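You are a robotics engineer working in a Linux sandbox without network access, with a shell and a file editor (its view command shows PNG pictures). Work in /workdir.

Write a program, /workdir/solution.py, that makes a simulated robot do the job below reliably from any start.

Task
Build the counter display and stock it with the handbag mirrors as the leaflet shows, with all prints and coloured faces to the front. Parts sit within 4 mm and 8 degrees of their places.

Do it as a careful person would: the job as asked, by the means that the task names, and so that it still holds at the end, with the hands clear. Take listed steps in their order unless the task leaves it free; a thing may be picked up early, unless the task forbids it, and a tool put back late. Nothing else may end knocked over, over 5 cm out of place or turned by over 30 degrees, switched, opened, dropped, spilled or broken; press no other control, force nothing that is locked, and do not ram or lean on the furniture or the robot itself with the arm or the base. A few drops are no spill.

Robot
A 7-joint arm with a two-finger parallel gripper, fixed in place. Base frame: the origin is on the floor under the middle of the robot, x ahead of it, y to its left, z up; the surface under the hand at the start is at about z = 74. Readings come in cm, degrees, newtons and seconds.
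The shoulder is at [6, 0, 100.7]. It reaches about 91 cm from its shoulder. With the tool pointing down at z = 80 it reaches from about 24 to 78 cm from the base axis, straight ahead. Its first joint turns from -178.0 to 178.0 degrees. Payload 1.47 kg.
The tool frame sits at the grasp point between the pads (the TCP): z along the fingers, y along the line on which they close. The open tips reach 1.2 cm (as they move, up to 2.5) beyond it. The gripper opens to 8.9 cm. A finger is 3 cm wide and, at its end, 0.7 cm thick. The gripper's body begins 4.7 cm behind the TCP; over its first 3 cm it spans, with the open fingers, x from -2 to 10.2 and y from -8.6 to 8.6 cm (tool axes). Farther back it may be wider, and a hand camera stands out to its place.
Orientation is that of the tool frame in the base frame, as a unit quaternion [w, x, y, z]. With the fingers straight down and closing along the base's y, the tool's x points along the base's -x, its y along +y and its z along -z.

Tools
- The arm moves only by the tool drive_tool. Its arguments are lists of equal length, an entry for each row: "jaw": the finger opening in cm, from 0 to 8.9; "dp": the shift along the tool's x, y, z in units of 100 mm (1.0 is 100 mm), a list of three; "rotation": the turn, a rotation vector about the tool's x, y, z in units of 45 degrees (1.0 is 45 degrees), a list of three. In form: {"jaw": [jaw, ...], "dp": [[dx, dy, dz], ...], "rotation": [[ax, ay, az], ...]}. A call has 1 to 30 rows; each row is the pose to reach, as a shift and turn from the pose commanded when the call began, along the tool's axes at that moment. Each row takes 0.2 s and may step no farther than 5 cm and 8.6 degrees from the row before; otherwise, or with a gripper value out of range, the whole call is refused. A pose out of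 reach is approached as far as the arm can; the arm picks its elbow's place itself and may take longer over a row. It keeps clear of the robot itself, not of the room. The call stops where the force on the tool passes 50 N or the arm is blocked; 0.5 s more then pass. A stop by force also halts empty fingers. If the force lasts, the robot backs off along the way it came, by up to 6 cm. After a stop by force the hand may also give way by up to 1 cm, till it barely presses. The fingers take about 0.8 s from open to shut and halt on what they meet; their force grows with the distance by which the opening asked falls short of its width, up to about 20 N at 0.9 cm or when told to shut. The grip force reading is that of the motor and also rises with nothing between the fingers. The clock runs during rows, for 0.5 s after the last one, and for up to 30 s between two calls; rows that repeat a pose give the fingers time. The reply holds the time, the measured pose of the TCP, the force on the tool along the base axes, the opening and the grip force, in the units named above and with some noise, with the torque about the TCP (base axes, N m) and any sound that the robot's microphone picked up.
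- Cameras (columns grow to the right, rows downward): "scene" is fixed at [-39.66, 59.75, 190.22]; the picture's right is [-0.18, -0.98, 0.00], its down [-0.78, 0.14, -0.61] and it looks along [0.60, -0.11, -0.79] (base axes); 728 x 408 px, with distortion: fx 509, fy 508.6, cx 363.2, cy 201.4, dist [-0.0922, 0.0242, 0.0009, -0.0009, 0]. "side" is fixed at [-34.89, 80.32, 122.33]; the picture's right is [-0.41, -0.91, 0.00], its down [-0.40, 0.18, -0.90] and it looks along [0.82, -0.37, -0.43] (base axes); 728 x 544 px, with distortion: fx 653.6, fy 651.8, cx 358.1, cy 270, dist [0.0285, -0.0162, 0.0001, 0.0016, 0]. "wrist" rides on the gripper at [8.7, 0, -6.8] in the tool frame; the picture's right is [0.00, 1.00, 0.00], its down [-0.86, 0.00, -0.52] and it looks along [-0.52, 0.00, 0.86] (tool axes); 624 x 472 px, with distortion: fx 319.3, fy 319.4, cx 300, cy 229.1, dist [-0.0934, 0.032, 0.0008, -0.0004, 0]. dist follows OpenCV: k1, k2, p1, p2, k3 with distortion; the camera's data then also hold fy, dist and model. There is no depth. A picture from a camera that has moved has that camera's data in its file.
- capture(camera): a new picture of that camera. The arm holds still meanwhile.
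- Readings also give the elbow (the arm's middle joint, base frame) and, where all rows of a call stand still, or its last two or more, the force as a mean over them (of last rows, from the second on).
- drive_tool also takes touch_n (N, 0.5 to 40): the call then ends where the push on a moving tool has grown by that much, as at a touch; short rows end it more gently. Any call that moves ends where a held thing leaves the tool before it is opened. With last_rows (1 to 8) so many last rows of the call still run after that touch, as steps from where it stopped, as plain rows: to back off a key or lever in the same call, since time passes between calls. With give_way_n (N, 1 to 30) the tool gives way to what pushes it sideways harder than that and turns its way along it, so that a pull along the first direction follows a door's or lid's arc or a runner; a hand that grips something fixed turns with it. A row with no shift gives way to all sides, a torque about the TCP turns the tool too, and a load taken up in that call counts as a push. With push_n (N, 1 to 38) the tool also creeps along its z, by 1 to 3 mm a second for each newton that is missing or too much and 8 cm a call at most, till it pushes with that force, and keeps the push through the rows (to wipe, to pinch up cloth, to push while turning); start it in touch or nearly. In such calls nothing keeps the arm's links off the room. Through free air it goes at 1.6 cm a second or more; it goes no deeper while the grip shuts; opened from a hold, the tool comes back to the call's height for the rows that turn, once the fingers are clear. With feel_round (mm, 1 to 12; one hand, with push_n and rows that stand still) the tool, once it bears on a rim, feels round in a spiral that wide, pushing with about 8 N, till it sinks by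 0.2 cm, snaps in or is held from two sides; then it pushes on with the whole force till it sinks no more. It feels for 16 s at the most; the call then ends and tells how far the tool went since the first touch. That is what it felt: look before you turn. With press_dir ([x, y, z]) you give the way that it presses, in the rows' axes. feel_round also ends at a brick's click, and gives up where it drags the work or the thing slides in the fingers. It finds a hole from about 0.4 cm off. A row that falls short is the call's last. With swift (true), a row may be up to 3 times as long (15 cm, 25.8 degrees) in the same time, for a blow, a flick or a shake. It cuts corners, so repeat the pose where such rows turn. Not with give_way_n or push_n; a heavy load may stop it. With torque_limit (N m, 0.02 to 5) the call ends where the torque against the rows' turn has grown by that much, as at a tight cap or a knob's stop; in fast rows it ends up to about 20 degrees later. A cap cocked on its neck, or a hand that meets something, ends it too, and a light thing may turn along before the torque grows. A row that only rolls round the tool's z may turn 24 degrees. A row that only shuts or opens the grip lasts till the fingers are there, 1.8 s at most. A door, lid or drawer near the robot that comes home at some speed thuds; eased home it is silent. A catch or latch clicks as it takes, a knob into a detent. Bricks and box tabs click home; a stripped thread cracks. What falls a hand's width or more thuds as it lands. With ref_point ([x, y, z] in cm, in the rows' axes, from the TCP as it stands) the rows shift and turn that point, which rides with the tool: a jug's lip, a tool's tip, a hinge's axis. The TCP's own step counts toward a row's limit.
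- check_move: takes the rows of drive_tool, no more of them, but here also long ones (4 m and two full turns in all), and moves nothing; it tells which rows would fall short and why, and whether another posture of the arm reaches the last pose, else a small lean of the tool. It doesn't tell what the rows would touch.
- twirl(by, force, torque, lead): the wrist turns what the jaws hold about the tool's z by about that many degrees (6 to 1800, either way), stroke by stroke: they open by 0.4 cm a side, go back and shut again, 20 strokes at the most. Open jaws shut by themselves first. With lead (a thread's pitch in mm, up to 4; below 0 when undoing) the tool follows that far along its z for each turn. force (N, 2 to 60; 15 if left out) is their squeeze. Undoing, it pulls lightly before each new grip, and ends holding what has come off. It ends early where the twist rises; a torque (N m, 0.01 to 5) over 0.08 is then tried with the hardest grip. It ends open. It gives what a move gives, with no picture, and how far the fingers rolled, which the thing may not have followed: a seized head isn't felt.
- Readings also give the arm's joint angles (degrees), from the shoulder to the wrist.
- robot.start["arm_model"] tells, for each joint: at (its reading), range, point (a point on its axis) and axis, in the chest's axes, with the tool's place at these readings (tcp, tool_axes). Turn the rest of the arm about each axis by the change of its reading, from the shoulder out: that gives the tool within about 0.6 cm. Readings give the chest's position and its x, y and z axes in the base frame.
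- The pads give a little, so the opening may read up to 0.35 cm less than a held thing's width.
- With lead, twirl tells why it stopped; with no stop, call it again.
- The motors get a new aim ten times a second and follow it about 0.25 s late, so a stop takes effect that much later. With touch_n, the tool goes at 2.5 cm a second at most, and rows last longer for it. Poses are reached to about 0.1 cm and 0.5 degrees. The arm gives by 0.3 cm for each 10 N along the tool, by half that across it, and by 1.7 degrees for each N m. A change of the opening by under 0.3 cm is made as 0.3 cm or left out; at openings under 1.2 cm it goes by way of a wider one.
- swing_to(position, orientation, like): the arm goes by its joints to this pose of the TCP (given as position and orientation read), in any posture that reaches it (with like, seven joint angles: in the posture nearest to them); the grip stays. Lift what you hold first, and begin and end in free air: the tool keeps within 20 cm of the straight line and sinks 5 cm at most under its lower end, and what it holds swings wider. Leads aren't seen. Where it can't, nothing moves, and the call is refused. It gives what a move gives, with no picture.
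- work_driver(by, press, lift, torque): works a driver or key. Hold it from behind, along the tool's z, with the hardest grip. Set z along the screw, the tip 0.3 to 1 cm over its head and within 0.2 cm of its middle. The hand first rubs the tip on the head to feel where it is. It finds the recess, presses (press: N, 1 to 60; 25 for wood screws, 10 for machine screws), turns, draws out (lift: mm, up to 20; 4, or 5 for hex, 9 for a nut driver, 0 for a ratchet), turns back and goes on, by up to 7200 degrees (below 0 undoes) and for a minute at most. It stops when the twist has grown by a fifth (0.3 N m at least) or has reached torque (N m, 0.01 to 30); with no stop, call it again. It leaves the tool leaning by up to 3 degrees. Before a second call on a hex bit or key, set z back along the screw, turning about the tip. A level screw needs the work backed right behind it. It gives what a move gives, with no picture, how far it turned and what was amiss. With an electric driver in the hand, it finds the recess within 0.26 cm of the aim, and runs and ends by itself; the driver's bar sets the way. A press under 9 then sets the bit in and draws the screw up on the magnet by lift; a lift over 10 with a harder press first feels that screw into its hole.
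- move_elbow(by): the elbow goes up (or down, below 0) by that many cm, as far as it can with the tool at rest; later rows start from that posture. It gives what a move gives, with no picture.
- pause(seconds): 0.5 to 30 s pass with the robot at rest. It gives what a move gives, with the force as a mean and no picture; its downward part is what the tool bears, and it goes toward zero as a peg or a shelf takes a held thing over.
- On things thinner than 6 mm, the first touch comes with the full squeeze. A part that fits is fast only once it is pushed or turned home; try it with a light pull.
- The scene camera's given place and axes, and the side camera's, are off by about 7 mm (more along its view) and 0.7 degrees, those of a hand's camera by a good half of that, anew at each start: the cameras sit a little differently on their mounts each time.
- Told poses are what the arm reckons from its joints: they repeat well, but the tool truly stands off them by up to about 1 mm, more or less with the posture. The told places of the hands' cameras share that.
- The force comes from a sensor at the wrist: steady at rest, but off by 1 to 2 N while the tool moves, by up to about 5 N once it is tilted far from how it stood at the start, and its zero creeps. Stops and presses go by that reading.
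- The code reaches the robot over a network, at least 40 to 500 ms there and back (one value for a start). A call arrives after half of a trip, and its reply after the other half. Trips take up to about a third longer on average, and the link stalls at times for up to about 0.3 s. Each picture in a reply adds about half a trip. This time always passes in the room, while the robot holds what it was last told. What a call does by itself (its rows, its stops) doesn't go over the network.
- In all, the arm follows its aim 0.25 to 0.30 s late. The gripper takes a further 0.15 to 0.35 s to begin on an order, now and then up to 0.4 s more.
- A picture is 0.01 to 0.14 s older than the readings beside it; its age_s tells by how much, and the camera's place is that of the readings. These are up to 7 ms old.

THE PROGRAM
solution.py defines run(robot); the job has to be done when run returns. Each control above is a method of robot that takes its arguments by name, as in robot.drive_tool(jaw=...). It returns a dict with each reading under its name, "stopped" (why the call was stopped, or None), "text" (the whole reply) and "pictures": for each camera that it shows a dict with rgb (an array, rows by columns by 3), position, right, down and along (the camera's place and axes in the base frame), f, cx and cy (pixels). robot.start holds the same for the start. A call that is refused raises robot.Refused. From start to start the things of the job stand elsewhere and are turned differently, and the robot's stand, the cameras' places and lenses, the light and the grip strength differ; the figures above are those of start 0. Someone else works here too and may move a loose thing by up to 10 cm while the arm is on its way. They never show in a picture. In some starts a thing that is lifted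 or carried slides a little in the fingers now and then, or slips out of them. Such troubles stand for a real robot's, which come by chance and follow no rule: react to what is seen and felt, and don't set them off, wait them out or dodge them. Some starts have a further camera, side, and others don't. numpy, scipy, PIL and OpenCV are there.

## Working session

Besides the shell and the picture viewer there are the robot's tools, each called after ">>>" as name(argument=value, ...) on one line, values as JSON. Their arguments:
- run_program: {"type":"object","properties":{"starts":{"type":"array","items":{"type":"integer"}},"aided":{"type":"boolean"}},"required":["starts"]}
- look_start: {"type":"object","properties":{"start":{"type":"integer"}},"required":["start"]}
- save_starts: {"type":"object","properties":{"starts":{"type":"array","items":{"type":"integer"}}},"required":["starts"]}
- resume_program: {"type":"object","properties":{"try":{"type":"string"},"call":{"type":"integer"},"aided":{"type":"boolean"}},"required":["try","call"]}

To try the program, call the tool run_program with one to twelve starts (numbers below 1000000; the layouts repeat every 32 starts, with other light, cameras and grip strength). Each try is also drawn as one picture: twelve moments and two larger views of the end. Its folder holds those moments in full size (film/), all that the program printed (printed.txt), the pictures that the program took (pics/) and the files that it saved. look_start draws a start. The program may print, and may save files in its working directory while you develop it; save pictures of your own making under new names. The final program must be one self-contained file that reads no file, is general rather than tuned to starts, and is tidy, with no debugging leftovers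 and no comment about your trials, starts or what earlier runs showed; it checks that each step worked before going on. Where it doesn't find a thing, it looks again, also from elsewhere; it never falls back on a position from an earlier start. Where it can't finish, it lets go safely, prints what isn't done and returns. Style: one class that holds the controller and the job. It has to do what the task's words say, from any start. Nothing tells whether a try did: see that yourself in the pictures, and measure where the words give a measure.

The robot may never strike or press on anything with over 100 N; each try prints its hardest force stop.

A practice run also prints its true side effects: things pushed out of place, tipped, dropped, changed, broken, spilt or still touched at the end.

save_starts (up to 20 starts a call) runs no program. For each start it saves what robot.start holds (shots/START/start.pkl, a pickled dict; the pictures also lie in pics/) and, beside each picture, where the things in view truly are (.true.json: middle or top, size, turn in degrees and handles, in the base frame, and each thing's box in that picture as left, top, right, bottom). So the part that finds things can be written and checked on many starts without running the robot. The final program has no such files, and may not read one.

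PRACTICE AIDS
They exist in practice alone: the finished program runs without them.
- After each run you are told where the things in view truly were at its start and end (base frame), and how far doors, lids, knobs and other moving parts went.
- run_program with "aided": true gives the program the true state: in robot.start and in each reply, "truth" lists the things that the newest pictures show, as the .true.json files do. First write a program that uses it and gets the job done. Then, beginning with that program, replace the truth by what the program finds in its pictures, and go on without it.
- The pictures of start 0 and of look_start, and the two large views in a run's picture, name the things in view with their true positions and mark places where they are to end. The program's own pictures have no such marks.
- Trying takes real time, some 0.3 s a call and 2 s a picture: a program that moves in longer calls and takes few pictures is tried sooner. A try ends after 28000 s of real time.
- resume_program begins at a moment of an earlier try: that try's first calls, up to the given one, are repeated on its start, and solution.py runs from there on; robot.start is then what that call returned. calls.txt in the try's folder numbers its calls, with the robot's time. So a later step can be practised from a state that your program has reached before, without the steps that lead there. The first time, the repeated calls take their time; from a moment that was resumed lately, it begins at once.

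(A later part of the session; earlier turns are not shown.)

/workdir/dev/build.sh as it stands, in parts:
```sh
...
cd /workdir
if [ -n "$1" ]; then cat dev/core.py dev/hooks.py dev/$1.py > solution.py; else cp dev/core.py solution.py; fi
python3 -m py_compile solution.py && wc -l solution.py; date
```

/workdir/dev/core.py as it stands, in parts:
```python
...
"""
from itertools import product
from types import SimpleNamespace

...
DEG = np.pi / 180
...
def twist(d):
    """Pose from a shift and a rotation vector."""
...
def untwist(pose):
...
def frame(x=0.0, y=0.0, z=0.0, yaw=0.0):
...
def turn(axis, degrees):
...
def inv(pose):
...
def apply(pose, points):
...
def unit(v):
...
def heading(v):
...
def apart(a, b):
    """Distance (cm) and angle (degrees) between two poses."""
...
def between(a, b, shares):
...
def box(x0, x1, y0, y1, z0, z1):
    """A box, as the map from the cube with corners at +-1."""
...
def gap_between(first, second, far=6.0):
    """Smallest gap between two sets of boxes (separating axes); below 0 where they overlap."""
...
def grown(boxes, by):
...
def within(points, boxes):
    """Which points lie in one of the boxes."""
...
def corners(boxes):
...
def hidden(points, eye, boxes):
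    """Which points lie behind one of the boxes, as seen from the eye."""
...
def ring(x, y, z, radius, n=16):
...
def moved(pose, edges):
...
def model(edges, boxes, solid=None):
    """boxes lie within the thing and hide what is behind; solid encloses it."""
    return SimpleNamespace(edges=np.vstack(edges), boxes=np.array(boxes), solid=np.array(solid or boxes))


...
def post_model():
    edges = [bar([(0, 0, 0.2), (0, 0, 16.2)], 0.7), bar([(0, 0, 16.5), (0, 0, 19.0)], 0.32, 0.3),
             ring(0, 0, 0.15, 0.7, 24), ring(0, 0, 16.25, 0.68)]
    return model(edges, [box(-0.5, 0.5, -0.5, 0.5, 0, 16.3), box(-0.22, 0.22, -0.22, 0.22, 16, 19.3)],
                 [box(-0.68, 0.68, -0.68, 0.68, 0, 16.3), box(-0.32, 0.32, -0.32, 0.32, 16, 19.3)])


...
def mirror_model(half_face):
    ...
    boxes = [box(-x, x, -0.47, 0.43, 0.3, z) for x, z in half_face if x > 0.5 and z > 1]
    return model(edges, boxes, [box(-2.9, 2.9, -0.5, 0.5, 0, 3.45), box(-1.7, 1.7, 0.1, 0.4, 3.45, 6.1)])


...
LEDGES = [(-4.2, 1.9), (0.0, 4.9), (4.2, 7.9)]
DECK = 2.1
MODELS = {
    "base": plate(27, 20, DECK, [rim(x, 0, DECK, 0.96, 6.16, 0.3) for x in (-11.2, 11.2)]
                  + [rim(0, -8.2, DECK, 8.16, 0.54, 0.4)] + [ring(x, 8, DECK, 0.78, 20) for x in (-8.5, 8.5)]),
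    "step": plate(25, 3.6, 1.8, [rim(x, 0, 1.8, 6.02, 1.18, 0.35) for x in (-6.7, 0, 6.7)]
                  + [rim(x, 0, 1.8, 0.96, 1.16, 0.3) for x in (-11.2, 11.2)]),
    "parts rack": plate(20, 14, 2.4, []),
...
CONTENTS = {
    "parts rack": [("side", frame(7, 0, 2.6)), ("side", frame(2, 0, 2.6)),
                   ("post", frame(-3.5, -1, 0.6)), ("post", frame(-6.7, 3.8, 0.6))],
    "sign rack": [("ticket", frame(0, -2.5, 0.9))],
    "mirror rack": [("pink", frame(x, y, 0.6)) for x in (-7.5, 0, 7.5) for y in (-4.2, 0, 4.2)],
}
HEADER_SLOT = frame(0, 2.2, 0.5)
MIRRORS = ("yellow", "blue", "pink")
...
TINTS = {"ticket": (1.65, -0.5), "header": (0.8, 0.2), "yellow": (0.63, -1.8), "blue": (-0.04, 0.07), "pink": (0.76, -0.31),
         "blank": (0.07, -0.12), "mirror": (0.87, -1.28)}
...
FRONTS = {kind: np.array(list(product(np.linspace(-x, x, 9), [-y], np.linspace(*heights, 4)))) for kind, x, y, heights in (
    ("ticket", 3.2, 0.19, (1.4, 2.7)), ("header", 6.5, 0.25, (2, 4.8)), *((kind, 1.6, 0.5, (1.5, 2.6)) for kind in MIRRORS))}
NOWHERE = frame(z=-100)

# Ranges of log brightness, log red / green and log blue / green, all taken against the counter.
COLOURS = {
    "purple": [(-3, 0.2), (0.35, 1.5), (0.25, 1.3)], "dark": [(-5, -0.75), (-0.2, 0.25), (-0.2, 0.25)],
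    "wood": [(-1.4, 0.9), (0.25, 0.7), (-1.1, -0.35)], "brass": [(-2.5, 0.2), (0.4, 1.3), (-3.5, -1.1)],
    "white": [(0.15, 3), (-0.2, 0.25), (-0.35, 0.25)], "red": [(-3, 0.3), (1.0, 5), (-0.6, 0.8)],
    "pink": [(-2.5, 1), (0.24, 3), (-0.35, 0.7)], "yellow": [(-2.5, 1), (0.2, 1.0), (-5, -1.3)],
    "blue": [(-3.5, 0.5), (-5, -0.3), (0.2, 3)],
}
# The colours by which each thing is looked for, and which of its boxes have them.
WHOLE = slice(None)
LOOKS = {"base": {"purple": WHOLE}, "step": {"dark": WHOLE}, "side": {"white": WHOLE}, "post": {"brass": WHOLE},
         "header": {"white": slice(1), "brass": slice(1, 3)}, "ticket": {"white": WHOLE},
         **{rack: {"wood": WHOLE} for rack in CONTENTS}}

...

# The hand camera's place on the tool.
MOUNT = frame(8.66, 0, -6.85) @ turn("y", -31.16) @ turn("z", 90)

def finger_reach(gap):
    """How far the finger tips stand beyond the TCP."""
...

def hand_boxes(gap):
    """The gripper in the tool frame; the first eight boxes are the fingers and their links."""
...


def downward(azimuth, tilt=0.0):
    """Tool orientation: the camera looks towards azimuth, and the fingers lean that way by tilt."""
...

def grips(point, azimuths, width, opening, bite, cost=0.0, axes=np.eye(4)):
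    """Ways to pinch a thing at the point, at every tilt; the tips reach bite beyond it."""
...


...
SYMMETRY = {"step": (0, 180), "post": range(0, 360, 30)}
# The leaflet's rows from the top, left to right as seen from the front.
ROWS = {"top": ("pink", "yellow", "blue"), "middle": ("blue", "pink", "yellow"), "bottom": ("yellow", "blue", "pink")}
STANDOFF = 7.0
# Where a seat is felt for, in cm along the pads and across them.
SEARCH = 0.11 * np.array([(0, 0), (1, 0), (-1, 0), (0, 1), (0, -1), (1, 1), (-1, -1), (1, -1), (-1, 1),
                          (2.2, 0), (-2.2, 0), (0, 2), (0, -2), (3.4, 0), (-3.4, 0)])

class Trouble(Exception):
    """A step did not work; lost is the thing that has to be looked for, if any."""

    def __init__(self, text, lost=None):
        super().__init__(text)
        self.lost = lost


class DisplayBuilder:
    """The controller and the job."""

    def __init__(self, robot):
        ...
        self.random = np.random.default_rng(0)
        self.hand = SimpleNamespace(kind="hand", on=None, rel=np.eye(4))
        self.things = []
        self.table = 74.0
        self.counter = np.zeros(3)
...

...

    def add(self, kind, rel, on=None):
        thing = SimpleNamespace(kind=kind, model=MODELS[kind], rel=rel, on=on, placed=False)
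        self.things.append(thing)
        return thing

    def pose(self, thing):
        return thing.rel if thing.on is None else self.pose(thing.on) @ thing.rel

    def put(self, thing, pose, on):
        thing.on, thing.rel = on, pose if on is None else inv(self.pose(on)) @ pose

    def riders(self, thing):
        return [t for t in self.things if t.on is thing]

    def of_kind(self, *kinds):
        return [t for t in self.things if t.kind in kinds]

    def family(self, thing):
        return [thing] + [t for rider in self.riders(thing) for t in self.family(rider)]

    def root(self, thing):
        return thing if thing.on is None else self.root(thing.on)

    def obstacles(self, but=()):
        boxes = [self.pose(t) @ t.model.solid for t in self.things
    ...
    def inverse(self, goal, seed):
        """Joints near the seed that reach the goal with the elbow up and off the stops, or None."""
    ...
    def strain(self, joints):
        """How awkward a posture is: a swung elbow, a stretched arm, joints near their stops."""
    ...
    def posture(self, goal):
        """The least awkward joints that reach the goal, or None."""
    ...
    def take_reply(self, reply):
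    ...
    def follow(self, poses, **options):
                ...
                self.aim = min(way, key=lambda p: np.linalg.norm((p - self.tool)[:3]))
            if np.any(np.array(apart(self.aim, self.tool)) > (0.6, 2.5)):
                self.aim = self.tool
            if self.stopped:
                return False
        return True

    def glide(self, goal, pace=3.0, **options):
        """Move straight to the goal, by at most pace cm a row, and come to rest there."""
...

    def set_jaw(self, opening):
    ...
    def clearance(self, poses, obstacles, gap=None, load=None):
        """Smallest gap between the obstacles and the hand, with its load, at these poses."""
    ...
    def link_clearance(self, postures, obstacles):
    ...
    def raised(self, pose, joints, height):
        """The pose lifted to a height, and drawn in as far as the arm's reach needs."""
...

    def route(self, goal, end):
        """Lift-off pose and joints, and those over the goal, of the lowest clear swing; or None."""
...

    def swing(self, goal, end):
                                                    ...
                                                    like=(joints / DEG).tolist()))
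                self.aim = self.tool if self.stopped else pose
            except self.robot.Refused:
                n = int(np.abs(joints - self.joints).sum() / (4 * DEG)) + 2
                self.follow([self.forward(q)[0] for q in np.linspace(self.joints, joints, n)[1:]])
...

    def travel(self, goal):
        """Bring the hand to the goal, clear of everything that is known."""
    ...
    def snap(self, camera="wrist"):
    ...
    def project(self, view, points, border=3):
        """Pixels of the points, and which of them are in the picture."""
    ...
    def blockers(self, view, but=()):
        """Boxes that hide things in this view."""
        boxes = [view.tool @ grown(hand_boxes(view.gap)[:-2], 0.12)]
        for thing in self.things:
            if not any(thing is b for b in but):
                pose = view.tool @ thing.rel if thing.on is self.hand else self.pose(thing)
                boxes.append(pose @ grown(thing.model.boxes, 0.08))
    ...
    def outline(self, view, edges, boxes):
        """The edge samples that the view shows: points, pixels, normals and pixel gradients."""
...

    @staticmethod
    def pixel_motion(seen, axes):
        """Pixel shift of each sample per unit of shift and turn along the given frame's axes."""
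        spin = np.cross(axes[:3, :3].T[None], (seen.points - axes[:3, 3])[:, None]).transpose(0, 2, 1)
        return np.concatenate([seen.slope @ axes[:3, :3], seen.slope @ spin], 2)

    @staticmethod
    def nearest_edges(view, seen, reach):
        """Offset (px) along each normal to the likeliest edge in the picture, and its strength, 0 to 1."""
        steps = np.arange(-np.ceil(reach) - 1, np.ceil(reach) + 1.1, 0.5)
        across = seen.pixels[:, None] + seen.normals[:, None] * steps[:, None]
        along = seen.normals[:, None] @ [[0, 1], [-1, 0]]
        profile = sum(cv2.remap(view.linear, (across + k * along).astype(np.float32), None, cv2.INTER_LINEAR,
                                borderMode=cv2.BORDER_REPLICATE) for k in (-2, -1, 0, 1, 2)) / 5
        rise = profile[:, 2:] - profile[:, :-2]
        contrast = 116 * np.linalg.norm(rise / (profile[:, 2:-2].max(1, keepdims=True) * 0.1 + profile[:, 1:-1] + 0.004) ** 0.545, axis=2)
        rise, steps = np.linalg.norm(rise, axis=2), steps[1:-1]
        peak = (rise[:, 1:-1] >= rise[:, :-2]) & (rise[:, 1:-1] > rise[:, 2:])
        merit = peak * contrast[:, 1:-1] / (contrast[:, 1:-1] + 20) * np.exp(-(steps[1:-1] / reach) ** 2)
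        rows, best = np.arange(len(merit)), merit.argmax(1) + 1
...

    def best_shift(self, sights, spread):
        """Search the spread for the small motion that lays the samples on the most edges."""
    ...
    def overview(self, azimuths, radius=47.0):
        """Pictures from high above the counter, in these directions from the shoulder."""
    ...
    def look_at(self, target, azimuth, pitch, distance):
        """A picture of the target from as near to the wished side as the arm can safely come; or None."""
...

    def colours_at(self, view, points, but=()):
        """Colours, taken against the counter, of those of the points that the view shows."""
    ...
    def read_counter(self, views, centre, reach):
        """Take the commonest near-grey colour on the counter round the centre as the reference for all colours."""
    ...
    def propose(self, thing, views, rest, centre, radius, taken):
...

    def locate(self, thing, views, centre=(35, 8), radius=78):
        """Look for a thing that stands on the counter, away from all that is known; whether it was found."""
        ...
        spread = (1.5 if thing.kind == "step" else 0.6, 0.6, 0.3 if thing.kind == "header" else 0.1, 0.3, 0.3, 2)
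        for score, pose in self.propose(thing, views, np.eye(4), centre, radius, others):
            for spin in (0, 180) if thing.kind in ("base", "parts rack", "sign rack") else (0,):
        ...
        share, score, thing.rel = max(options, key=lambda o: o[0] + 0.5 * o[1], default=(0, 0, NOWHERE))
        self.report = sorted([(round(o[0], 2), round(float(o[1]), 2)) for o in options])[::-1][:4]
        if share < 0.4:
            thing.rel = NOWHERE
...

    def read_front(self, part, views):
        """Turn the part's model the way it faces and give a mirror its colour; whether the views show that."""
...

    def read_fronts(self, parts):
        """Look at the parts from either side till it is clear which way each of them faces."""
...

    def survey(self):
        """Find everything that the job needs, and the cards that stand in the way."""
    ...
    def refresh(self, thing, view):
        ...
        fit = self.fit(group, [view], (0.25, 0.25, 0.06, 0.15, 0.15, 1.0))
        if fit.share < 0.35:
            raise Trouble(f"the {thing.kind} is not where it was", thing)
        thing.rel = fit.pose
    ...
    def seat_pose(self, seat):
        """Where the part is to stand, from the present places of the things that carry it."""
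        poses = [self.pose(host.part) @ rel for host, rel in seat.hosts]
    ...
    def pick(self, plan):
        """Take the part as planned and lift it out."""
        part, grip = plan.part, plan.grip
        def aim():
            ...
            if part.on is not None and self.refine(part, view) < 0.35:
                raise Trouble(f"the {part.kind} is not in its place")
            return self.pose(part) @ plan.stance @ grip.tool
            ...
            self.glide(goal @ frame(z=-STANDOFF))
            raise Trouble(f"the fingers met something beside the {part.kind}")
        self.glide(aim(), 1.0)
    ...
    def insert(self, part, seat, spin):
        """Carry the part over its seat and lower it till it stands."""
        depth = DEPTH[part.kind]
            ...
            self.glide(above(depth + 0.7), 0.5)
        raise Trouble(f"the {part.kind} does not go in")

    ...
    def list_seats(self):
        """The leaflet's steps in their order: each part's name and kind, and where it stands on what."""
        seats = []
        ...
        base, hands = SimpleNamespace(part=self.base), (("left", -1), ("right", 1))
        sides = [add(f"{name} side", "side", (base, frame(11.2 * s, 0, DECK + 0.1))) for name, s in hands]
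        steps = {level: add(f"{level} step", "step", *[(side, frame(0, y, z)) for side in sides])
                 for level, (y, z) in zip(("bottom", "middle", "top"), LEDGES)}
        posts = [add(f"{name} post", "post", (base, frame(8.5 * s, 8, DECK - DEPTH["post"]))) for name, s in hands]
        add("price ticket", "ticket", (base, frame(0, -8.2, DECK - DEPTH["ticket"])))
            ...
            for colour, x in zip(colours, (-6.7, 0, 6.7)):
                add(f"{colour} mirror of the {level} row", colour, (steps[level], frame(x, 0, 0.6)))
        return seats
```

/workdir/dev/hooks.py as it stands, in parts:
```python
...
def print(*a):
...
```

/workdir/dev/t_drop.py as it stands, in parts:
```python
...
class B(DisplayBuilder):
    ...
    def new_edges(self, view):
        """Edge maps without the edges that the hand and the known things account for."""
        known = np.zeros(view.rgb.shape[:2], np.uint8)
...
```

```bash
cd /workdir && cat > tmp/st1.py <<'E'
import glob,re,collections,numpy as np
S=collections.defaultdict(list); G=collections.defaultdict(list)
for f in glob.glob('runs/01[67]_*/log.txt'):
    L=open(f).read().split('\n== ')[1:]
    for blk in L:
        kind=None; prev=None
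        for l in blk.split('\n'):
            m=re.match(r' plan (\w+)',l)
            if m: kind=m.group(1)
            m=re.match(r'\s+shut ([\d.]+)',l)
            if m: G[kind].append(float(m.group(1)))
            m=re.match(r'\s+fit ([a-z ]+\*?)\+(\d+) v(\[.*?\]) share ([\d.]+) n (\d+)',l)
            if m:
                key=(m.group(1),m.group(3))
                if key!=prev: S[m.group(1)].append((float(m.group(4)),int(m.group(5))))
                prev=key
for k,v in G.items(): print(k,np.percentile(v,[0,10,50,90,100]))
for k,v in sorted(S.items()):
    v=np.array(v); print(f'{k:12s}',len(v),np.percentile(v[:,0],[0,1,5,25,50,90]).round(2),np.percentile(v[:,1],[0,5,50]))
E
python3 tmp/st1.py; grep -h "left the" -B3 -A3 runs/01[678]_*/log.txt | cut -c1-200 | head -60; cat dev/tr.py
```

```text
side [0.79  0.794 0.8   2.842 4.21 ]
step [3.59 3.59 3.6  3.61 3.61]
post [1.39 1.39 1.4  1.41 1.41]
ticket [0.39  0.393 0.4   0.41  0.42 ]
header [0.47  0.473 0.48  0.48  0.49 ]
pink [3.35  3.35  3.36  3.405 3.46 ]
yellow [3.32  3.35  3.36  3.395 3.41 ]
blue [3.31  3.335 3.36  3.4   3.4  ]
base         779 [0.47 0.65 0.68 0.74 0.8  0.92] [ 73.  131.8 708. ]
blue         107 [0.5  0.52 0.54 0.62 0.68 0.75] [83. 84. 85.]
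blue*        125 [0.17 0.17 0.21 0.57 0.66 0.74] [69. 70. 86.]
header       42 [0.71 0.73 0.75 0.81 0.86 0.91] [ 80.   101.25 139.  ]
header*      44 [0.58 0.62 0.67 0.76 0.8  0.87] [32.  32.6 59. ]
mirror rack  220 [0.48 0.49 0.55 0.64 0.69 0.8 ] [285.  345.6 604. ]
parts rack   126 [0.75 0.76 0.79 0.82 0.85 0.91] [115. 132. 262.]
pink         106 [0.47 0.47 0.49 0.56 0.62 0.76] [84. 88. 89.]
pink*        118 [0.   0.23 0.25 0.58 0.64 0.73] [ 0.   72.85 89.  ]
post         114 [0.   0.   0.   0.76 0.85 0.91] [ 0.   0.  84.5]
post*        84 [0.7  0.72 0.74 0.79 0.81 0.88] [35. 73. 79.]
side         207 [0.   0.   0.   0.   0.75 0.91] [ 0.  0. 78.]
side*        117 [0.6  0.6  0.64 0.78 0.87 0.91] [42. 62. 81.]
sign rack    34 [0.82 0.82 0.83 0.9  0.94 0.98] [187.  218.6 255. ]
step         378 [0.51 0.6  0.66 0.73 0.81 0.91] [ 13.   167.85 231.  ]
step*        146 [0.35 0.37 0.61 0.7  0.75 0.86] [155. 155. 166.]
ticket       42 [0.77 0.78 0.86 0.94 0.98 0.99] [149.   150.05 156.  ]
ticket*      42 [0.77 0.77 0.8  0.88 0.92 0.97] [80. 80. 88.]
yellow       107 [0.4  0.44 0.48 0.54 0.61 0.79] [ 84.  88. 102.]
yellow*      107 [0.29 0.31 0.38 0.66 0.73 0.82] [57.  92.3 94. ]
     glide 0.5 {'touch_n': 6} err [0.05, -0.02, 0.01, -0.06, 0.0, 0.1] F [-0.2 -0.1 -0.1]
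   fit step+0 v[39] share 0.74 n 184 d [0.01, 0.03, 0.03, -0.01, 0.03, 0.03] sd [0.02, 0.0, 0.01, 0.15, 0.07, 0.03] 0.3s
     shut 3.59 27.6 [-0.23 -0.23 -0.02]
   reply t 254.9 stopped in row 6: the held thing left the tool; the commanded pose is  []
! trouble top step the step did not come up (stopped in row 6: the held thing left the tool; the commanded pose is now the measured one) 254.9
     TRUTH v40 slotted step off(tool axes) [ 0.06 -0.07  2.79] dz -2.79 tilt 0 vs 0 yaw -0 gap 0.0
     TRUTH v41 slotted step off(tool axes) [ 0.06 -0.07  2.79] dz -2.79 tilt 0 vs 0 yaw -0 gap 0.0
--
     TRUTH v119 stepped side off(tool axes) [  0.86 -11.57   0.24] dz -0.22 tilt 0 vs 0 yaw 5 gap 3.39
   fit pink*+0 v[119] share 0.66 n 87 d [-0.02, 0.0, -0.01, -0.11, -0.05, 0.11] sd [0.01, 0.01, 0.01, 0.22, 0.15, 0.29] 0.0s
   fit pink*+0 v[119] share 0.67 n 89 d [0.34, 0.08, -0.39, -0.18, -1.86, -0.28] sd [0.04, 0.01, 0.04, 0.24, 0.32, 0.35] 0.2s
   reply t 785.5 stopped in row 6: the held thing left the tool; the commanded pose is  []
! trouble pink mirror of the bottom row the arm did not arrive (stopped in row 6: the held thing left the tool; the commanded pose is now the measured one) 785.5
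     TRUTH v120 handbag mirror off(tool axes) [  4.81 -16.14   6.4 ] dz -6.37 tilt 0 vs 0 yaw 5 gap 0.0
     TRUTH v121 handbag mirror off(tool axes) [  4.81 -16.14   6.4 ] dz -6.37 tilt 0 vs 0 yaw 5 gap 0.0
--
   fit pink*+0 v[93] share 0.57 n 86 d [-0.02, 0.0, -0.01, 0.05, -0.07, -0.2] sd [0.01, 0.01, 0.01, 0.23, 0.14, 0.28] 0.0s
   fit pink*+0 v[93] share 0.63 n 87 d [0.26, 0.08, -0.37, -0.18, -1.16, -0.58] sd [0.03, 0.01, 0.04, 0.26, 0.29, 0.31] 0.1s
     note across -0.09 along -0.45 turn -1.2 gain 0.06
   reply t 631.1 stopped in row 4: the held thing left the tool; the commanded pose is  []
! trouble pink mirror of the middle row the arm did not arrive (stopped in row 4: the held thing left the tool; the commanded pose is now the measured one) 631.1
! at [39.23, 25.54, 92.56] gap 0.0
     TRUTH v94 handbag mirror off(tool axes) [ 2.65 -0.1  13.35] dz -13.36 tilt 90 vs 0 yaw 1 gap 0.0
     TRUTH v95 handbag mirror off(tool axes) [ 2.65 -0.1  13.35] dz -13.36 tilt 90 vs 0 yaw 1 gap 0.0
--
     glide 0.5 {'touch_n': 6} err [-0.05, -0.02, 0.0, 0.33, -0.02, -0.17] F [ 0.4 -0.2 -0.3]
   fit step+0 v[49] share 0.84 n 192 d [-0.02, 0.04, 0.03, -0.01, 0.0, -0.01] sd [0.01, 0.0, 0.01, 0.15, 0.06, 0.02] 0.2s
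     shut 3.59 26.0 [ 0.37 -0.06 -0.1 ]
   reply t 322.3 stopped in row 6: the held thing left the tool; the commanded pose is  []
! trouble step the step did not come up (stopped in row 6: the held thing left the tool; the commanded pose is now the measured one)
 plan blue cost 0.33 grip [0.0, 0.25, 4.7] look [-0. -1. -0.] z [ 0.  0. -1.] open 4.8 0.1s
   fit mirror rack+7 v[50] share 0.62 n 943 d [-0.05, -0.0, -0.01, -0.03, -0.02, 0.0] sd [0.01, 0.01, 0.02, 0.12, 0.1, 0.07] 0.3s
   fit blue+0 v[50] share 0.61 n 86 d [0.03, 0.02, 0.0, -0.03, 0.23, -0.2] sd [0.02, 0.03, 0.03, 0.28, 0.29, 0.38] 0.0s
--
     glide 0.5 {'touch_n': 6} err [0.02, 0.04, -0.04, 0.41, 0.09, 0.11] F [ 0.4 -0.2 -0.1]
   fit step+0 v[73] share 0.77 n 191 d [0.01, -0.01, 0.03, 0.02, 0.02, -0.01] sd [0.01, 0.01, 0.01, 0.15, 0.07, 0.03] 0.2s
     shut 3.59 26.1 [ 0.41 -0.35 -0.16]
   reply t 482.2 stopped in row 6: the held thing left the tool; the commanded pose is  []
! trouble step the step did not come up (stopped in row 6: the held thing left the tool; the commanded pose is now the measured one)
 plan pink cost 0.33 grip [0.0, 0.25, 4.7] look [-0. -1. -0.] z [ 0.  0. -1.] open 4.8 0.0s
   fit mirror rack+6 v[74] share 0.58 n 746 d [-0.01, 0.0, -0.02, -0.01, 0.02, 0.03] sd [0.01, 0.01, 0.02, 0.12, 0.1, 0.06] 0.2s
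   fit pink+0 v[74] share 0.68 n 92 d [-0.02, 0.1, 0.0, -0.17, 0.06, -0.06] sd [0.02, 0.03, 0.03, 0.29, 0.29, 0.36] 0.0s
--
   fit sign rack+1 v[28] share 0.94 n 254 d [0.01, 0.04, 0.06, -0.03, -0.14, 0.1] sd [0.01, 0.01, 0.01, 0.09, 0.1, 0.04] 0.4s
   fit ticket+0 v[28] share 0.96 n 157 d [-0.02, -0.01, 0.01, -0.21, -0.21, -0.01] sd [0.03, 0.01, 0.03, 0.18, 0.25, 0.04] 0.1s
     shut 0.4 19.0 [ 0.08 -0.06  0.07]
   reply t 173.9 stopped in row 6: the held thing left the tool; the commanded pose is  []
! trouble ticket the ticket did not come up (stopped in row 6: the held thing left the tool; the commanded pose is now the measured one)
 plan pink cost 0.33 grip [0.0, 0.25, 4.7] look [-0. -1. -0.] z [ 0.  0. -1.] open 4.8 0.1s
   fit mirror rack+8 v[29] share 0.62 n 976 d [0.07, -0.03, -0.03, 0.02, 0.02, 0.18] sd [0.01, 0.01, 0.02, 0.11, 0.1, 0.06] 0.3s
   fit pink+0 v[29] share 0.61 n 92 d [-0.01, 0.09, 0.0, -0.17, -0.14, -0.1] sd [0.02, 0.02, 0.03, 0.32, 0.3, 0.37] 0.0s
--
   fit pink*+0 v[87] share 0.36 n 90 d [0.0, -0.04, -0.0, 0.22, 0.05, -0.17] sd [0.01, 0.01, 0.01, 0.27, 0.17, 0.37] 0.0s
   fit pink*+0 v[87] share 0.69 n 84 d [-0.54, -0.05, -0.03, -0.26, 11.64, -0.11] sd [0.04, 0.01, 0.04, 0.33, 0.44, 0.42] 0.3s
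     note across -0.40 along 0.37 turn 11.6 gain 0.33
   reply t 546.9 stopped in row 4: the held thing left the tool; the commanded pose is  []
 plan yellow cost 0.33 grip [0.0, 0.25, 4.7] look [-0. -1. -0.] z [ 0.  0. -1.] open 4.8 0.0s
   fit mirror rack+5 v[92] share 0.67 n 667 d [-0.02, 0.02, 0.02, 0.01, 0.01, -0.07] sd [0.01, 0.01, 0.02, 0.11, 0.09, 0.07] 0.5s
   fit yellow+0 v[92] share 0.59 n 102 d [0.0, -0.01, -0.01, 0.08, 0.02, 0.01] sd [0.02, 0.02, 0.03, 0.28, 0.3, 0.3] 0.0s
from vs import *
from tab import truth
def from_truth(b,s):
    T=truth(s); b.things=[]
    g = lambda n: [t for t in T if t['name'] == n]
    P = lambda t, z=None: frame(t['centre'][0], t['centre'][1], t['foot_top_z'][0] if z is None else z, t['yaw'])
    b.base = b.add('base', P(g('display base')[0]))
    for t in g('slotted step'): b.add('step', P(t))
    S=g('stepped side'); c=np.mean([t['centre'] for t in S],0)
    r = b.add('parts rack', frame(c[0],c[1],74,S[0]['yaw']) @ frame(-4.5))
    for x in (7, 2): b.add('side', frame(x, 0, 2.6), r)
    for x, y in ((-3.5, -1), (-6.7, 3.8)): b.add('post', frame(x, y, .6), r)
    r = b.add('sign rack', P(g('price ticket')[0], 74) @ frame(0, 2.5)); b.add('ticket', frame(0, -2.5, .9), r)
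    h=b.add('header', P(g('header sign')[0]))
    if h.rel[2,3]>74.3: b.put(h,h.rel,r)
    M = g('handbag mirror'); c = np.mean([t['centre'] for t in M], 0)
    r = b.add('mirror rack', frame(c[0], c[1], 74, M[0]['yaw']) @ frame(3.75))
    for k, y in (('yellow', -4.2), ('blue', 0), ('pink', 4.2)):
        for x in (7.5, 0, -7.5): b.add(k, frame(x, y, .6), r)
def builder(s):
    class R: start=pickle.load(open(f'/workdir/shots/{s}/start.pkl','rb'))
    return DisplayBuilder(R),R.start
```

```bash
cd /workdir && cat > tmp/edit1.py <<'E'
import re
s=open('dev/core_v1.py').read()
s=s.replace('if fit.share < 0.5:\n            raise Trouble(f"the {thing.kind} is not where it was"','if fit.share < 0.35:\n            raise Trouble(f"the {thing.kind} is not where it was"')
def rep(a,b,n=1):
    global s
    assert s.count(a)>=1,a
    assert n is None or s.count(a)==n,(a,s.count(a))
    s=s.replace(a,b)
def cut(a,b,new):
    global s
    i=s.index(a); j=s.index(b,i) if b else len(s)
    s=s[:i]+new+s[j:]

rep('''from itertools import product
''','''from collections import Counter
from functools import lru_cache
from itertools import product
''')
rep('''    return SimpleNamespace(edges=np.vstack(edges), boxes=np.array(boxes), solid=np.array(solid or boxes))
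''','''    hull = corners(np.array(solid or boxes)).reshape(-1, 3)
    return SimpleNamespace(edges=np.vstack(edges), boxes=np.array(boxes), solid=np.array(solid or boxes),
                           hull=hull, middle=(hull.min(0) + hull.max(0)) / 2)
''')
rep('''ring(0, 0, 16.25, 0.68)]
    return model(edges, [box(-0.5, 0.5, -0.5, 0.5, 0, 16.3),''','''ring(0, 0, 16.28, 0.69, 72)]
    return model(edges, [box(-0.5, 0.5, -0.5, 0.5, 0, 16.25),''')
rep('[box(-2.9, 2.9, -0.5, 0.5, 0, 3.45), box(-1.7, 1.7, 0.1, 0.4, 3.45, 6.1)]','[box(-2.9, 2.9, -0.5, 0.5, 0, 3.35), box(-1.7, 1.7, 0.1, 0.4, 3.35, 6.1)]')
rep('''NOWHERE = frame(z=-100)
''','''NOWHERE = frame(z=-100)


def resting(kind, turns):
    """The poses, after each of the turns, in which a thing rests on the ground with its middle over the origin."""
    shape = MODELS[kind]
    return [frame(*-apply(pose, shape.middle)[:2], -apply(pose, shape.hull)[:, 2].min()) @ pose
            for pose in [np.eye(4)] + [turn(*t) for t in turns]]


FLAT = [("x", 90), ("x", -90)]
RESTS = {kind: resting(kind, turns) for kind, turns in {
    "side": [("y", 90), ("y", -90)], "step": FLAT + [("x", 180), ("y", 90)], "post": FLAT[:1], "base": [],
    **{kind: FLAT for kind in FRONTS}, **{rack: [] for rack in CONTENTS}}.items()}
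''')
rep('''    "white": [(0.15, 3), (-0.2, 0.25), (-0.35, 0.25)], "red": [(-3, 0.3), (1.0, 5), (-0.6, 0.8)],
    "pink": [(-2.5, 1), (0.24, 3), (-0.35, 0.7)], "yellow": [(-2.5, 1), (0.2, 1.0), (-5, -1.3)],
    "blue": [(-3.5, 0.5), (-5, -0.3), (0.2, 3)],
''','''    "white": [(0.15, 3), (-0.2, 0.25), (-0.35, 0.25)],
''')
rep('''# The hand camera's place on the tool.
''','''# ---------------------------------------------------------------- the hand and its grips

# The hand camera's place on the tool.
''')
rep('''def hand_boxes(gap):''','''@lru_cache(maxsize=200)
def hand_boxes(gap):''')
cut('def grips(point','# The leaflet\'s rows','''def grips(point, azimuths, width, opening, bite, cost=0.0, axes=np.eye(4), shift=0.0, tilts=range(-130, 131, 10)):
    """Ways to pinch a thing at the point, which lies bite behind the tips and shift off the middle of the pads."""
    pinch = frame(x=shift, z=finger_reach(width) - bite)
    return [SimpleNamespace(tool=frame(*point) @ axes @ downward(azimuth, tilt) @ inv(pinch), pinch=pinch,
                            width=width, opening=opening, cost=cost)
            for azimuth in azimuths for tilt in tilts]


def low_grips(point, azimuths, width, opening, height, cost, axes=np.eye(4)):
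    """Ways to pinch a point that is only height above the ground: square with the tips, or aslant with a corner."""
    margin, square = 0.68 * height, range(-180, 180, 90)
    aslant = [a + b for a in square for b in (20, 35, 45, 55, 70)]
    return grips(point, azimuths, width, opening, 0.9 * height, cost, axes, 0, square) + [
        g for s in (-1, 1) for g in grips(point, azimuths, width, opening, margin, cost, axes, s * (1.52 - margin), aslant)]


def clear_of(kind, *groups):
    """The grips in which nothing but the pads touches the part."""
    return [g for group in groups for g in group
            if all(gap_between(g.tool @ hand_boxes(gap), MODELS[kind].solid) > 0.05 for gap in (g.width + 0.4, g.opening))]


ACROSS_X, ACROSS_Y, ACROSS_Z = (90, -90), (0, 180), turn("x", 90)
MIRROR_GRIPS = clear_of(
    "pink", *(grips((0, 0.25, 4.7), [azimuth], 3.4, 4.8, bite, cost + extra) for azimuth, extra in ((90, 0), (-90, 2))
              for bite, cost in ((1.2, 0), (0.95, 0.3), (0.6, 2))),
    *(low_grips((0, 0.25, z), ACROSS_X, 3.4, 4.6, height, cost) for z in (4.1, 4.6) for height, cost in ((0.75, 3), (0.25, 5))),
    low_grips((0, 0, 1.6), ACROSS_X, 5.7, 7.0, 0.5, 4), grips((0, 0, 2.2), ACROSS_Y, 1.0, 2.4, 1.0, 3))
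GRIPS = {
    "side": clear_of(
        "side", *(grips((0, y, z), ACROSS_X, 0.8, 2.4, bite, cost) for y, z, bite, cost in (
            (3.7, 6.2, 1.5, 0), (0.8, 3.5, 1.5, 0.3), (-1.4, 3.0, 1.3, 0.4), (-3.6, 1.6, 0.6, 0.8))),
        grips((0, 4.2, 6.9), ACROSS_Y, 4.2, 5.4, 0.8, 0.6), low_grips((0, 4.2, 6.9), ACROSS_Y, 4.2, 5.4, 0.4, 3)),
    "step": clear_of(
        "step", *(grips((x, 0, 1.0), ACROSS_Y, 3.6, opening, 0.65, 0.04 * x * x + 0.5 * (5.2 - opening))
                  for x in (0, 2.5, -2.5, 5, -5) for opening in (5.2, 4.3)),
        *(low_grips((x, 0, 0.9), ACROSS_Y, 3.6, 5.2, 0.9, 3) for x in (-3, 3)),
        *(low_grips((x, 0, 0.9), ACROSS_Y, 1.8, 3.4, 1.6, 3, ACROSS_Z) for x in (-3, 3))),
    "post": clear_of("post", grips((0, 0, 14.4), range(0, 360, 30), 1.4, 3.2, 1.6),
                     *(low_grips((0, 0, z), ACROSS_X, 1.4, 3.2, 0.7, 3) for z in (10, 13))),
    "ticket": clear_of("ticket", grips((0, 0, 2.4), ACROSS_Y, 0.4, 1.5, 0.75),
                       *(low_grips((0, 0, z), ACROSS_X, 8.0, 8.9, 0.2, 4) for z in (1.6, 2.8))),
    "header": clear_of("header", *(grips((x, 0, 4.2), ACROSS_Y, 0.5, 2.6, 1.3, 0.1 * x * x) for x in (0, 3, -3)),
                       low_grips((0, 0, 2.75), ACROSS_Y, 5.5, 7.0, 0.7, 3, ACROSS_Z)),
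    **{kind: MIRROR_GRIPS for kind in MIRRORS},
}

# ---------------------------------------------------------------- the job

# How deep each part goes into its seat, and the turns about z that leave it as it was.
DEPTH = {"side": 1.1, "step": 1.0, "post": 1.4, "ticket": 1.0, "header": 3.5, "yellow": 1.2, "blue": 1.2, "pink": 1.2}
SYMMETRY = {"step": (0, 180), "post": range(0, 360, 30)}
''')
cut('class Trouble','class DisplayBuilder','''class Trouble(Exception):
    """A step did not work."""


''')
rep('''on=None, rel=np.eye(4))
        self.things = []
''','''on=None, rel=np.eye(4), lost=False)
        self.things, self.seats = [], []
        self.base = self.grip = self.hold = self.area = None
        self.setbacks = Counter()
''')
cut('    def add(self, kind','    def riders','''    def add(self, kind, rel, on=None):
        """A thing rides on another, on the hand or on the counter (None); loose ones lie where they came to rest."""
        thing = SimpleNamespace(kind=kind, model=MODELS[kind], rel=rel, on=on, placed=False, loose=False, lost=False,
                                last=rel, hints=[], searches=0, least_share=0.5 if kind == "step" else 0.35)
        self.things.append(thing)
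        return thing

    def pose(self, thing):
        return np.eye(4) if thing is None else self.pose(thing.on) @ thing.rel

    def middle(self, thing):
        return apply(self.pose(thing), thing.model.middle)

    def put(self, thing, pose, on):
        thing.on, thing.rel = on, inv(self.pose(on)) @ pose

    @property
    def held(self):
        return next(iter(self.riders(self.hand)), None)

    def known(self):
        return [t for t in self.things if not self.root(t).lost]

''')
rep('''            if np.any(np.array(apart(self.aim, self.tool)) > (0.6, 2.5)):
                self.aim = self.tool
''','''            if np.any(np.array(apart(self.aim, self.tool)) > (0.6, 2.5)):
                self.aim = self.tool
            self.check_grip()
''')
rep('''                self.aim = self.tool if self.stopped else pose
''','''                self.aim = self.tool if self.stopped else pose
                self.check_grip()
''')
rep('''    def glide(self, goal''','''    def check_grip(self):
        if self.held and ("left the tool" in (self.stopped or "") or self.gap < 0.6 * self.grip.width):
            self.aim = self.tool
            self.lose(self.held, "slipped out of the fingers")

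    def glide(self, goal''')
rep('''    def route(self, goal''','''    def rise(self):
        """Lift the hand off whatever it is close to."""
        if self.clearance([self.tool], self.obstacles()) < 4:
            pose = self.raised(self.aim, self.joints, self.aim[2, 3] + 6)[0]
            if pose is not None:
                self.glide(pose, 1.0)

    def route(self, goal''')
rep('''        for thing in self.things:
            if not any(thing is b for b in but):
                pose = view.tool''','''        for thing in self.known():
            if not any(thing is b for b in but):
                pose = view.tool''')
cut('''    @staticmethod
    def edge_maps''','    def best_shift','''    @staticmethod
    def edge_layers(view, faint):
        """Edge strength, 0 to 1, for each of eight directions of the normal; and where it is at its crest."""
        image = cv2.GaussianBlur(view.rgb.astype(np.float32), (0, 0), 0.9)
        gx, gy = (cv2.Sobel(image, cv2.CV_32F, *d, scale=1 / 8) for d in ((1, 0), (0, 1)))
        xx, xy, yy = (gx * gx).sum(2), (gx * gy).sum(2), (gy * gy).sum(2)
        angle, power = np.arctan2(2 * xy, xx - yy), xx + yy
        layers = [power / (power + faint) * np.clip(np.cos(angle - k * np.pi / 4), 0, 1) ** 3 for k in range(8)]
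        return np.array(layers, np.float32), power > 0.55 * cv2.dilate(power, np.ones((3, 3)))

    def edge_maps(self, view):
        """Edge evidence for each direction, at three degrees of blur."""
        if view.maps is None:
            layers = self.edge_layers(view, 60)[0]
            view.maps = np.array([[cv2.GaussianBlur(layer, (0, 0), blur) - 0.7 * cv2.blur(layer, (31, 31)) for layer in layers]
                                  for blur in (4.0, 2.0, 0.8)], np.float16)
        return view.maps

''')
rep('''    def colours_at(self''','''    def look_round(self, target, distance, swing=0):
        """Pictures of the target from above and from three sides."""
        azimuth = heading(target - self.shoulder)
        views = [self.look_at(target, azimuth + swing + side, pitch, distance)
                 for side, pitch in ((-100, 62), (180, 85), (100, 62), (20, 60))]
        views = [view for view in views if view is not None]
        return views if len(views) > 1 else views + self.overview((azimuth - 15, azimuth + 15))

    def colours_at(self''')
rep('''        self.report = sorted([(round(o[0], 2), round(float(o[1]), 2)) for o in options])[::-1][:4]
''','')
rep('''    def locate(self, thing, views, centre=(35, 8), radius=78):''','''    def locate(self, thing, views):''')
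rep('self.propose(thing, views, np.eye(4), centre, radius, others)','self.propose(thing, views, np.eye(4), *WORKPLACE, others)')
rep('''STANDOFF = 7.0
''','''# Middle and radius of the stretch of counter that is searched.
WORKPLACE = np.array([35.0, 8.0]), 78
STANDOFF = 7.0
''')
cut('    def read_front(self','    def read_fronts','''    def face_at(self, part, pose, views, names):
        """Which of the named tints the views show where the part's front would be in this pose; None if they miss it."""
        facing = [v for v in views if unit(self.camera(v)[:3, 3] - pose[:3, 3]) @ pose[:3, 1] < -0.2]
        colours = np.vstack([self.colours_at(v, apply(pose, FRONTS[part.kind]), [part]) for v in facing] + [np.zeros((0, 3))])
        if len(colours) < 12:
            return None
        return min(names, key=lambda name: np.linalg.norm((colours[:, 1:].mean(0) - TINTS[name]) * (2, 1)))

    def read_front(self, part, views):
        """Turn the part's model the way it faces and give a mirror its colour; whether the views show that."""
        names = (*MIRRORS, "mirror") if part.kind in MIRRORS else (part.kind, "blank")
        for spin in (0, 180):
            face = self.face_at(part, self.pose(part) @ turn("z", spin), views, names)
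            if face == "blank":
                part.rel = part.rel @ turn("z", spin + 180)
                return True
            if face in MODELS:
                part.kind, part.model, part.rel = face, MODELS[face], part.rel @ turn("z", spin)
                return True
        return False

''')
cut('    def survey(self',None,open('tmp/tail.py').read())
open('dev/core.py','w').write(s)
E
cat > tmp/tail.py <<'E'
    def take_stock(self, views, optional):
        """Find everything that the job needs in the views, and the cards that stand in the way."""
        self.things, self.mount_error = [], np.eye(4)
        self.read_counter(views, np.array([55, 5]), 25)
        for kind in ("base", "leaflet", "plan", "parts rack", "mirror rack", "sign rack", "step", "step", "step", "header"):
            thing = self.add(kind, NOWHERE)
            for part, rel in CONTENTS.get(kind, ()):
                self.add(part, rel, thing)
            if not self.locate(thing, views) and kind not in optional:
                raise Trouble(f"the {kind} is not to be seen")
            if kind == "base":
                self.base = thing
                thing.rel = self.fit([thing], views, (0.5, 0.5, 0.05, 0.1, 0.1, 1), calibrate=True).pose
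                self.read_counter(views, thing.rel[:2, 3] + 4 * unit(thing.rel[:2, 3]), 20)
        self.things = [t for t in self.things if t.rel is not NOWHERE]
        self.calibrate(views)
        standing = [t for t in self.things if t.on is None]
        for thing in standing[1:]:
            thing.rel = self.fit(self.family(thing), views, (0.3, 0.3, 0.1, 0.2, 0.2, 0.7)).pose
        self.area = np.array([t.rel[:2, 3] for t in standing])
        header, rack = self.of_kind("header")[0], self.of_kind("sign rack")[0]
        if apart(self.pose(header), self.pose(rack) @ HEADER_SLOT)[0] < 1.2:
            header.on, header.rel = rack, HEADER_SLOT
        for parts in (self.of_kind("ticket"), [header], self.of_kind(*MIRRORS)):
            self.read_fronts(parts)

    def survey(self):
        """Take stock of the counter, from other places each time that something is missed; whether that worked."""
        self.glide(frame(z=10) @ self.aim)
        for azimuths, radius, optional in ((range(-55, 96, 30), 47, ()), (range(-70, 111, 30), 40, ()),
                                           (range(-62, 104, 27), 52, ("leaflet", "plan"))):
            try:
                self.take_stock(self.overview(azimuths, radius), optional)
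                return True
            except Trouble as trouble:
                print(f"Survey: {trouble}.")
        return False

    # ------------------------------------------------------------ keeping track

    def lose(self, thing, why):
        """Note that a thing has to be looked for; till then it counts as standing at or under its last place."""
        thing.rel = thing.last = self.pose(thing)
        if thing.on is self.hand:
            thing.rel = frame(z=min(0, self.table + 2 - apply(thing.last, thing.model.hull)[:, 2].min())) @ thing.last
        thing.on, thing.lost, thing.searches = None, True, 0
        raise Trouble(f"the {thing.kind} {why}")

    def refresh(self, thing, view):
        """Update the place of a thing that rests on the counter, with all that it carries."""
        fit = self.fit(self.family(thing), [view], (0.25, 0.25, 0.06, 0.15, 0.15, 1.0), frame(*self.middle(thing)))
        if fit.count >= 40:
            if fit.share < thing.least_share:
                self.lose(thing, "is not where it was")
            thing.rel = fit.pose

    def refine(self, part, view):
        """Update the place of a part within the play of its seat; False if the view shows that it is not there."""
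        fit = self.fit(self.family(part), [view], (0.08, 0.08, 0.03, 0.4, 0.4, 0.6))
        if fit.share > 0.45:
            self.put(part, fit.pose, part.on)
        return fit.count < 40 or fit.share >= part.least_share

    def track(self, thing, view):
        """Check that a thing is in its place, and update that."""
        self.refresh(self.root(thing), view)
        if thing.on is not None and not self.refine(thing, view):
            self.lose(thing, "is not in its place")

    def check_hold(self, part, view):
        """Measure how the part lies in the fingers: as it was gripped, slid down, or swung round."""
        pinch, lean = self.grip.pinch, heading(-self.tool[2, [2, 0]]) / 2
        down, twisting = pinch @ turn("y", lean), 4 if part.kind in MIRRORS else 0.5
        best = self.fit([part], [view], (0.02, 0.08, 0.015, 0.4, 0.2, 0.5), pinch, self.hold)
        sliding = (0.03 + 0.5 * abs(np.sin(lean * DEG)), 0.08, 0.45, 0.3 + 0.3 * twisting, 1.0, twisting)
        for spread, axes, drop in ((sliding, down, 0.6), ((0.3, 0.1, 0.3, 0.7, 9, 1.0), pinch, 0)):
            fit = self.fit([part], [view], spread, axes, axes @ frame(z=drop) @ inv(axes) @ self.hold)
            if fit.share > best.share + 0.15:
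                best = fit
            if best.share > 0.55 and spread is sliding:
                break
        part.rel = best.pose
        return best.count < 40 or best.share > 0.35

    # ------------------------------------------------------------ looking for what is lost

    def new_edges(self, view):
        """Edge maps without the edges that the hand and the known things account for."""
        known = np.zeros(view.rgb.shape[:2], np.uint8)
        patches = list(self.project(view, corners(view.tool @ grown(hand_boxes(view.gap)[:10], 0.1)))[0])
        for thing in self.known():
            pose = view.tool @ thing.rel if thing.on is self.hand else self.pose(thing)
            boxes = np.concatenate([pose @ grown(thing.model.boxes, -0.015), self.blockers(view, [thing])])
            seen = self.outline(view, moved(pose, thing.model.edges), boxes)
            along = seen.normals @ [[0, 5], [-5, 0]]
            cv2.polylines(known, np.stack([seen.pixels - along, seen.pixels + along], 1).round().astype(np.int32), False, 1, 4)
            if thing.kind not in RESTS:
                face = np.mgrid[-1:1:30j, -1:0, -1:1:30j].reshape(3, -1).T
                pixels, shown = self.project(view, apply(pose @ thing.model.boxes[0], face), -60)
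                patches += [pixels[shown]] * int(shown.any())
        for patch in patches:
            cv2.fillConvexPoly(known, cv2.convexHull(patch.astype(np.int32)), 1)
        layers, crest = self.edge_layers(view, 25)
        maps = np.empty((3, *layers.shape), np.float16)
        for (level, blur), (k, layer) in product(enumerate((3, 2, 1)), enumerate(layers * (crest & (known == 0)))):
            wide = cv2.dilate(layer, cv2.getStructuringElement(cv2.MORPH_ELLIPSE, (2 * blur - 1,) * 2))
            maps[level, k] = cv2.GaussianBlur(wide, (0, 0), 0.8 * blur) - 0.7 * cv2.blur(wide, (41, 41))
        return maps

    def evidence(self, views, maps, edges, turns, places, balance):
        """How well the edges lie on the maps in each pose; balance discounts finds that all run one way."""
        scores = np.zeros(len(turns))
        for first in range(0, len(turns), 3000):
            some = slice(first, first + 3000)
            points, tangents = (edges[:, k:k + 3] @ turns[some].transpose(0, 2, 1) for k in (0, 3))
            points += places[some, None]
            for view, layers in zip(views, maps):
                camera = self.camera(view)
                normals = unit(np.cross(tangents, points - camera[:3, 3]))
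                pixels, shown = self.project(view, points + edges[:, 6:] * normals)
                layer = np.round(np.arctan2(normals @ camera[:3, 1], normals @ camera[:3, 0]) / (np.pi / 8)).astype(int) % 8
                spots = (pixels * shown[..., None] + 0.5).astype(int)
                found = (layers[layer, spots[..., 1], spots[..., 0]] * shown).astype(np.float32)
                scores[some] += found.mean(1) - balance * np.abs((found * np.exp(0.25j * np.pi * np.arange(8))[layer]).mean(1))
        return scores

    def tumbled(self, part, views, centre, radius):
        """Poses near the centre in which the part, lying or leaning anyhow, accounts for edges that nothing else does."""
        random, n = self.random, int(min(50000 + 8000 * radius, 300000))
        hull, edges = part.model.hull - part.model.middle, moved(frame(*-part.model.middle), part.model.edges)
        size = np.linalg.norm(hull, axis=1).max()
        turns = Rotation.from_rotvec(random.normal(size=(n, 3)) * random.choice([0, 0.15, 0.5], (n, 1)))
        turns = turns * Rotation.create_group("O")[random.integers(24, size=n)]
        turns = (Rotation.from_rotvec(random.uniform(0, 2 * np.pi, (n, 1)) * [0, 0, 1]) * turns).as_matrix()
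        places = np.c_[centre[:2] + random.normal(0, radius / 2, (n, 2)), np.full(n, self.table)]
        feet = places + random.normal(0, size / 3, (n, 3))
        others = np.concatenate([self.pose(t) @ t.model.boxes for t in self.known() if t.on is not self.hand])
        for other, top in zip(others, corners(others)[..., 2].max(1)):
            feet[:, 2] = other[2, 3]
            borne = within(feet, other[None]) & (random.random(n) < (0.85 if top < self.table + 3 else 0.3))
            places[borne, 2] = np.maximum(places[borne, 2], top)
        places[:, 2] -= (turns[:, 2] @ hull.T).min(1)
        maps = [self.new_edges(view) for view in views]
        levers = np.maximum(2, np.sqrt(size ** 2 - hull.max(0) ** 2))
        for level, samples, keep, scatter in ((0, 30, 3000, 0.5), (0, 50, 1500, 0.4), (0, 50, 800, 0.35), (0, 60, 300, 0.25),
                                              (1, 80, 150, 0.15), (1, 100, 100, 0.1), (1, 100, 60, 0.06), (2, 150, 8, 0)):
            some = edges[random.permutation(len(edges))[:samples]]
            scores = self.evidence(views, [m[level] for m in maps], some, turns, places, 0.0 if part.kind == "post" else 0.7)
            order = np.argsort(-scores)
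            order = order[~within(places[order], others) & (places[order, 2] > self.table)]
            cells = np.c_[places / 1.2, turns[:, :, 1:].reshape(-1, 6) / 0.5].round()[order]
            order = order[np.sort(np.unique(cells, axis=0, return_index=True)[1])][:keep]
            turns, places = turns[order], places[order]
            if scatter:
                parents = np.repeat(np.arange(len(order)), 12000 // keep)
                noise = random.normal(0, scatter, (len(parents), 6))
                turns = np.r_[turns, turns[parents] @ Rotation.from_rotvec(noise[:, 3:] / levers).as_matrix()]
                places = np.r_[places, places[parents] + noise[:, :3]]
        return [np.r_[np.c_[r, p - r @ part.model.middle], [[0, 0, 0, 1]]] for r, p in zip(turns, places)]

    def fit_guess(self, thing, views, pose, spread):
        """Fit a thing from a guess at its pose; the fit's weight grows with the edges found."""
        fit = self.fit(self.family(thing), views, spread, frame(*apply(pose, thing.model.middle)), pose)
        fit.weight = (fit.share - 0.3) * np.sqrt(fit.count)
        return fit

    def search(self, thing, views, centre, radius):
        """The best fit of a lost thing to the views: where it was, anywhere by its colours, or close by in any attitude."""
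        guesses = [(pose, (0.2, 0.2, 0.15, 1, 1, 1)) for pose in (thing.rel, *thing.hints)]
        if thing.kind in LOOKS:
            taken = grown(self.obstacles([t for t in self.things if self.root(t).lost])[:-1], -0.5)
            for rest in RESTS[thing.kind]:
                proposals = self.propose(thing, views, rest, centre[:2], radius + 2, taken)[:3]
                guesses += [(pose, (0.8, 0.8, 0.1, 0.3, 0.3, 2)) for _, pose in proposals]
        if thing.kind in GRIPS:
            guesses += [(pose, (0.1, 0.1, 0.1, 1, 1, 1)) for pose in self.tumbled(thing, views, centre, radius)]
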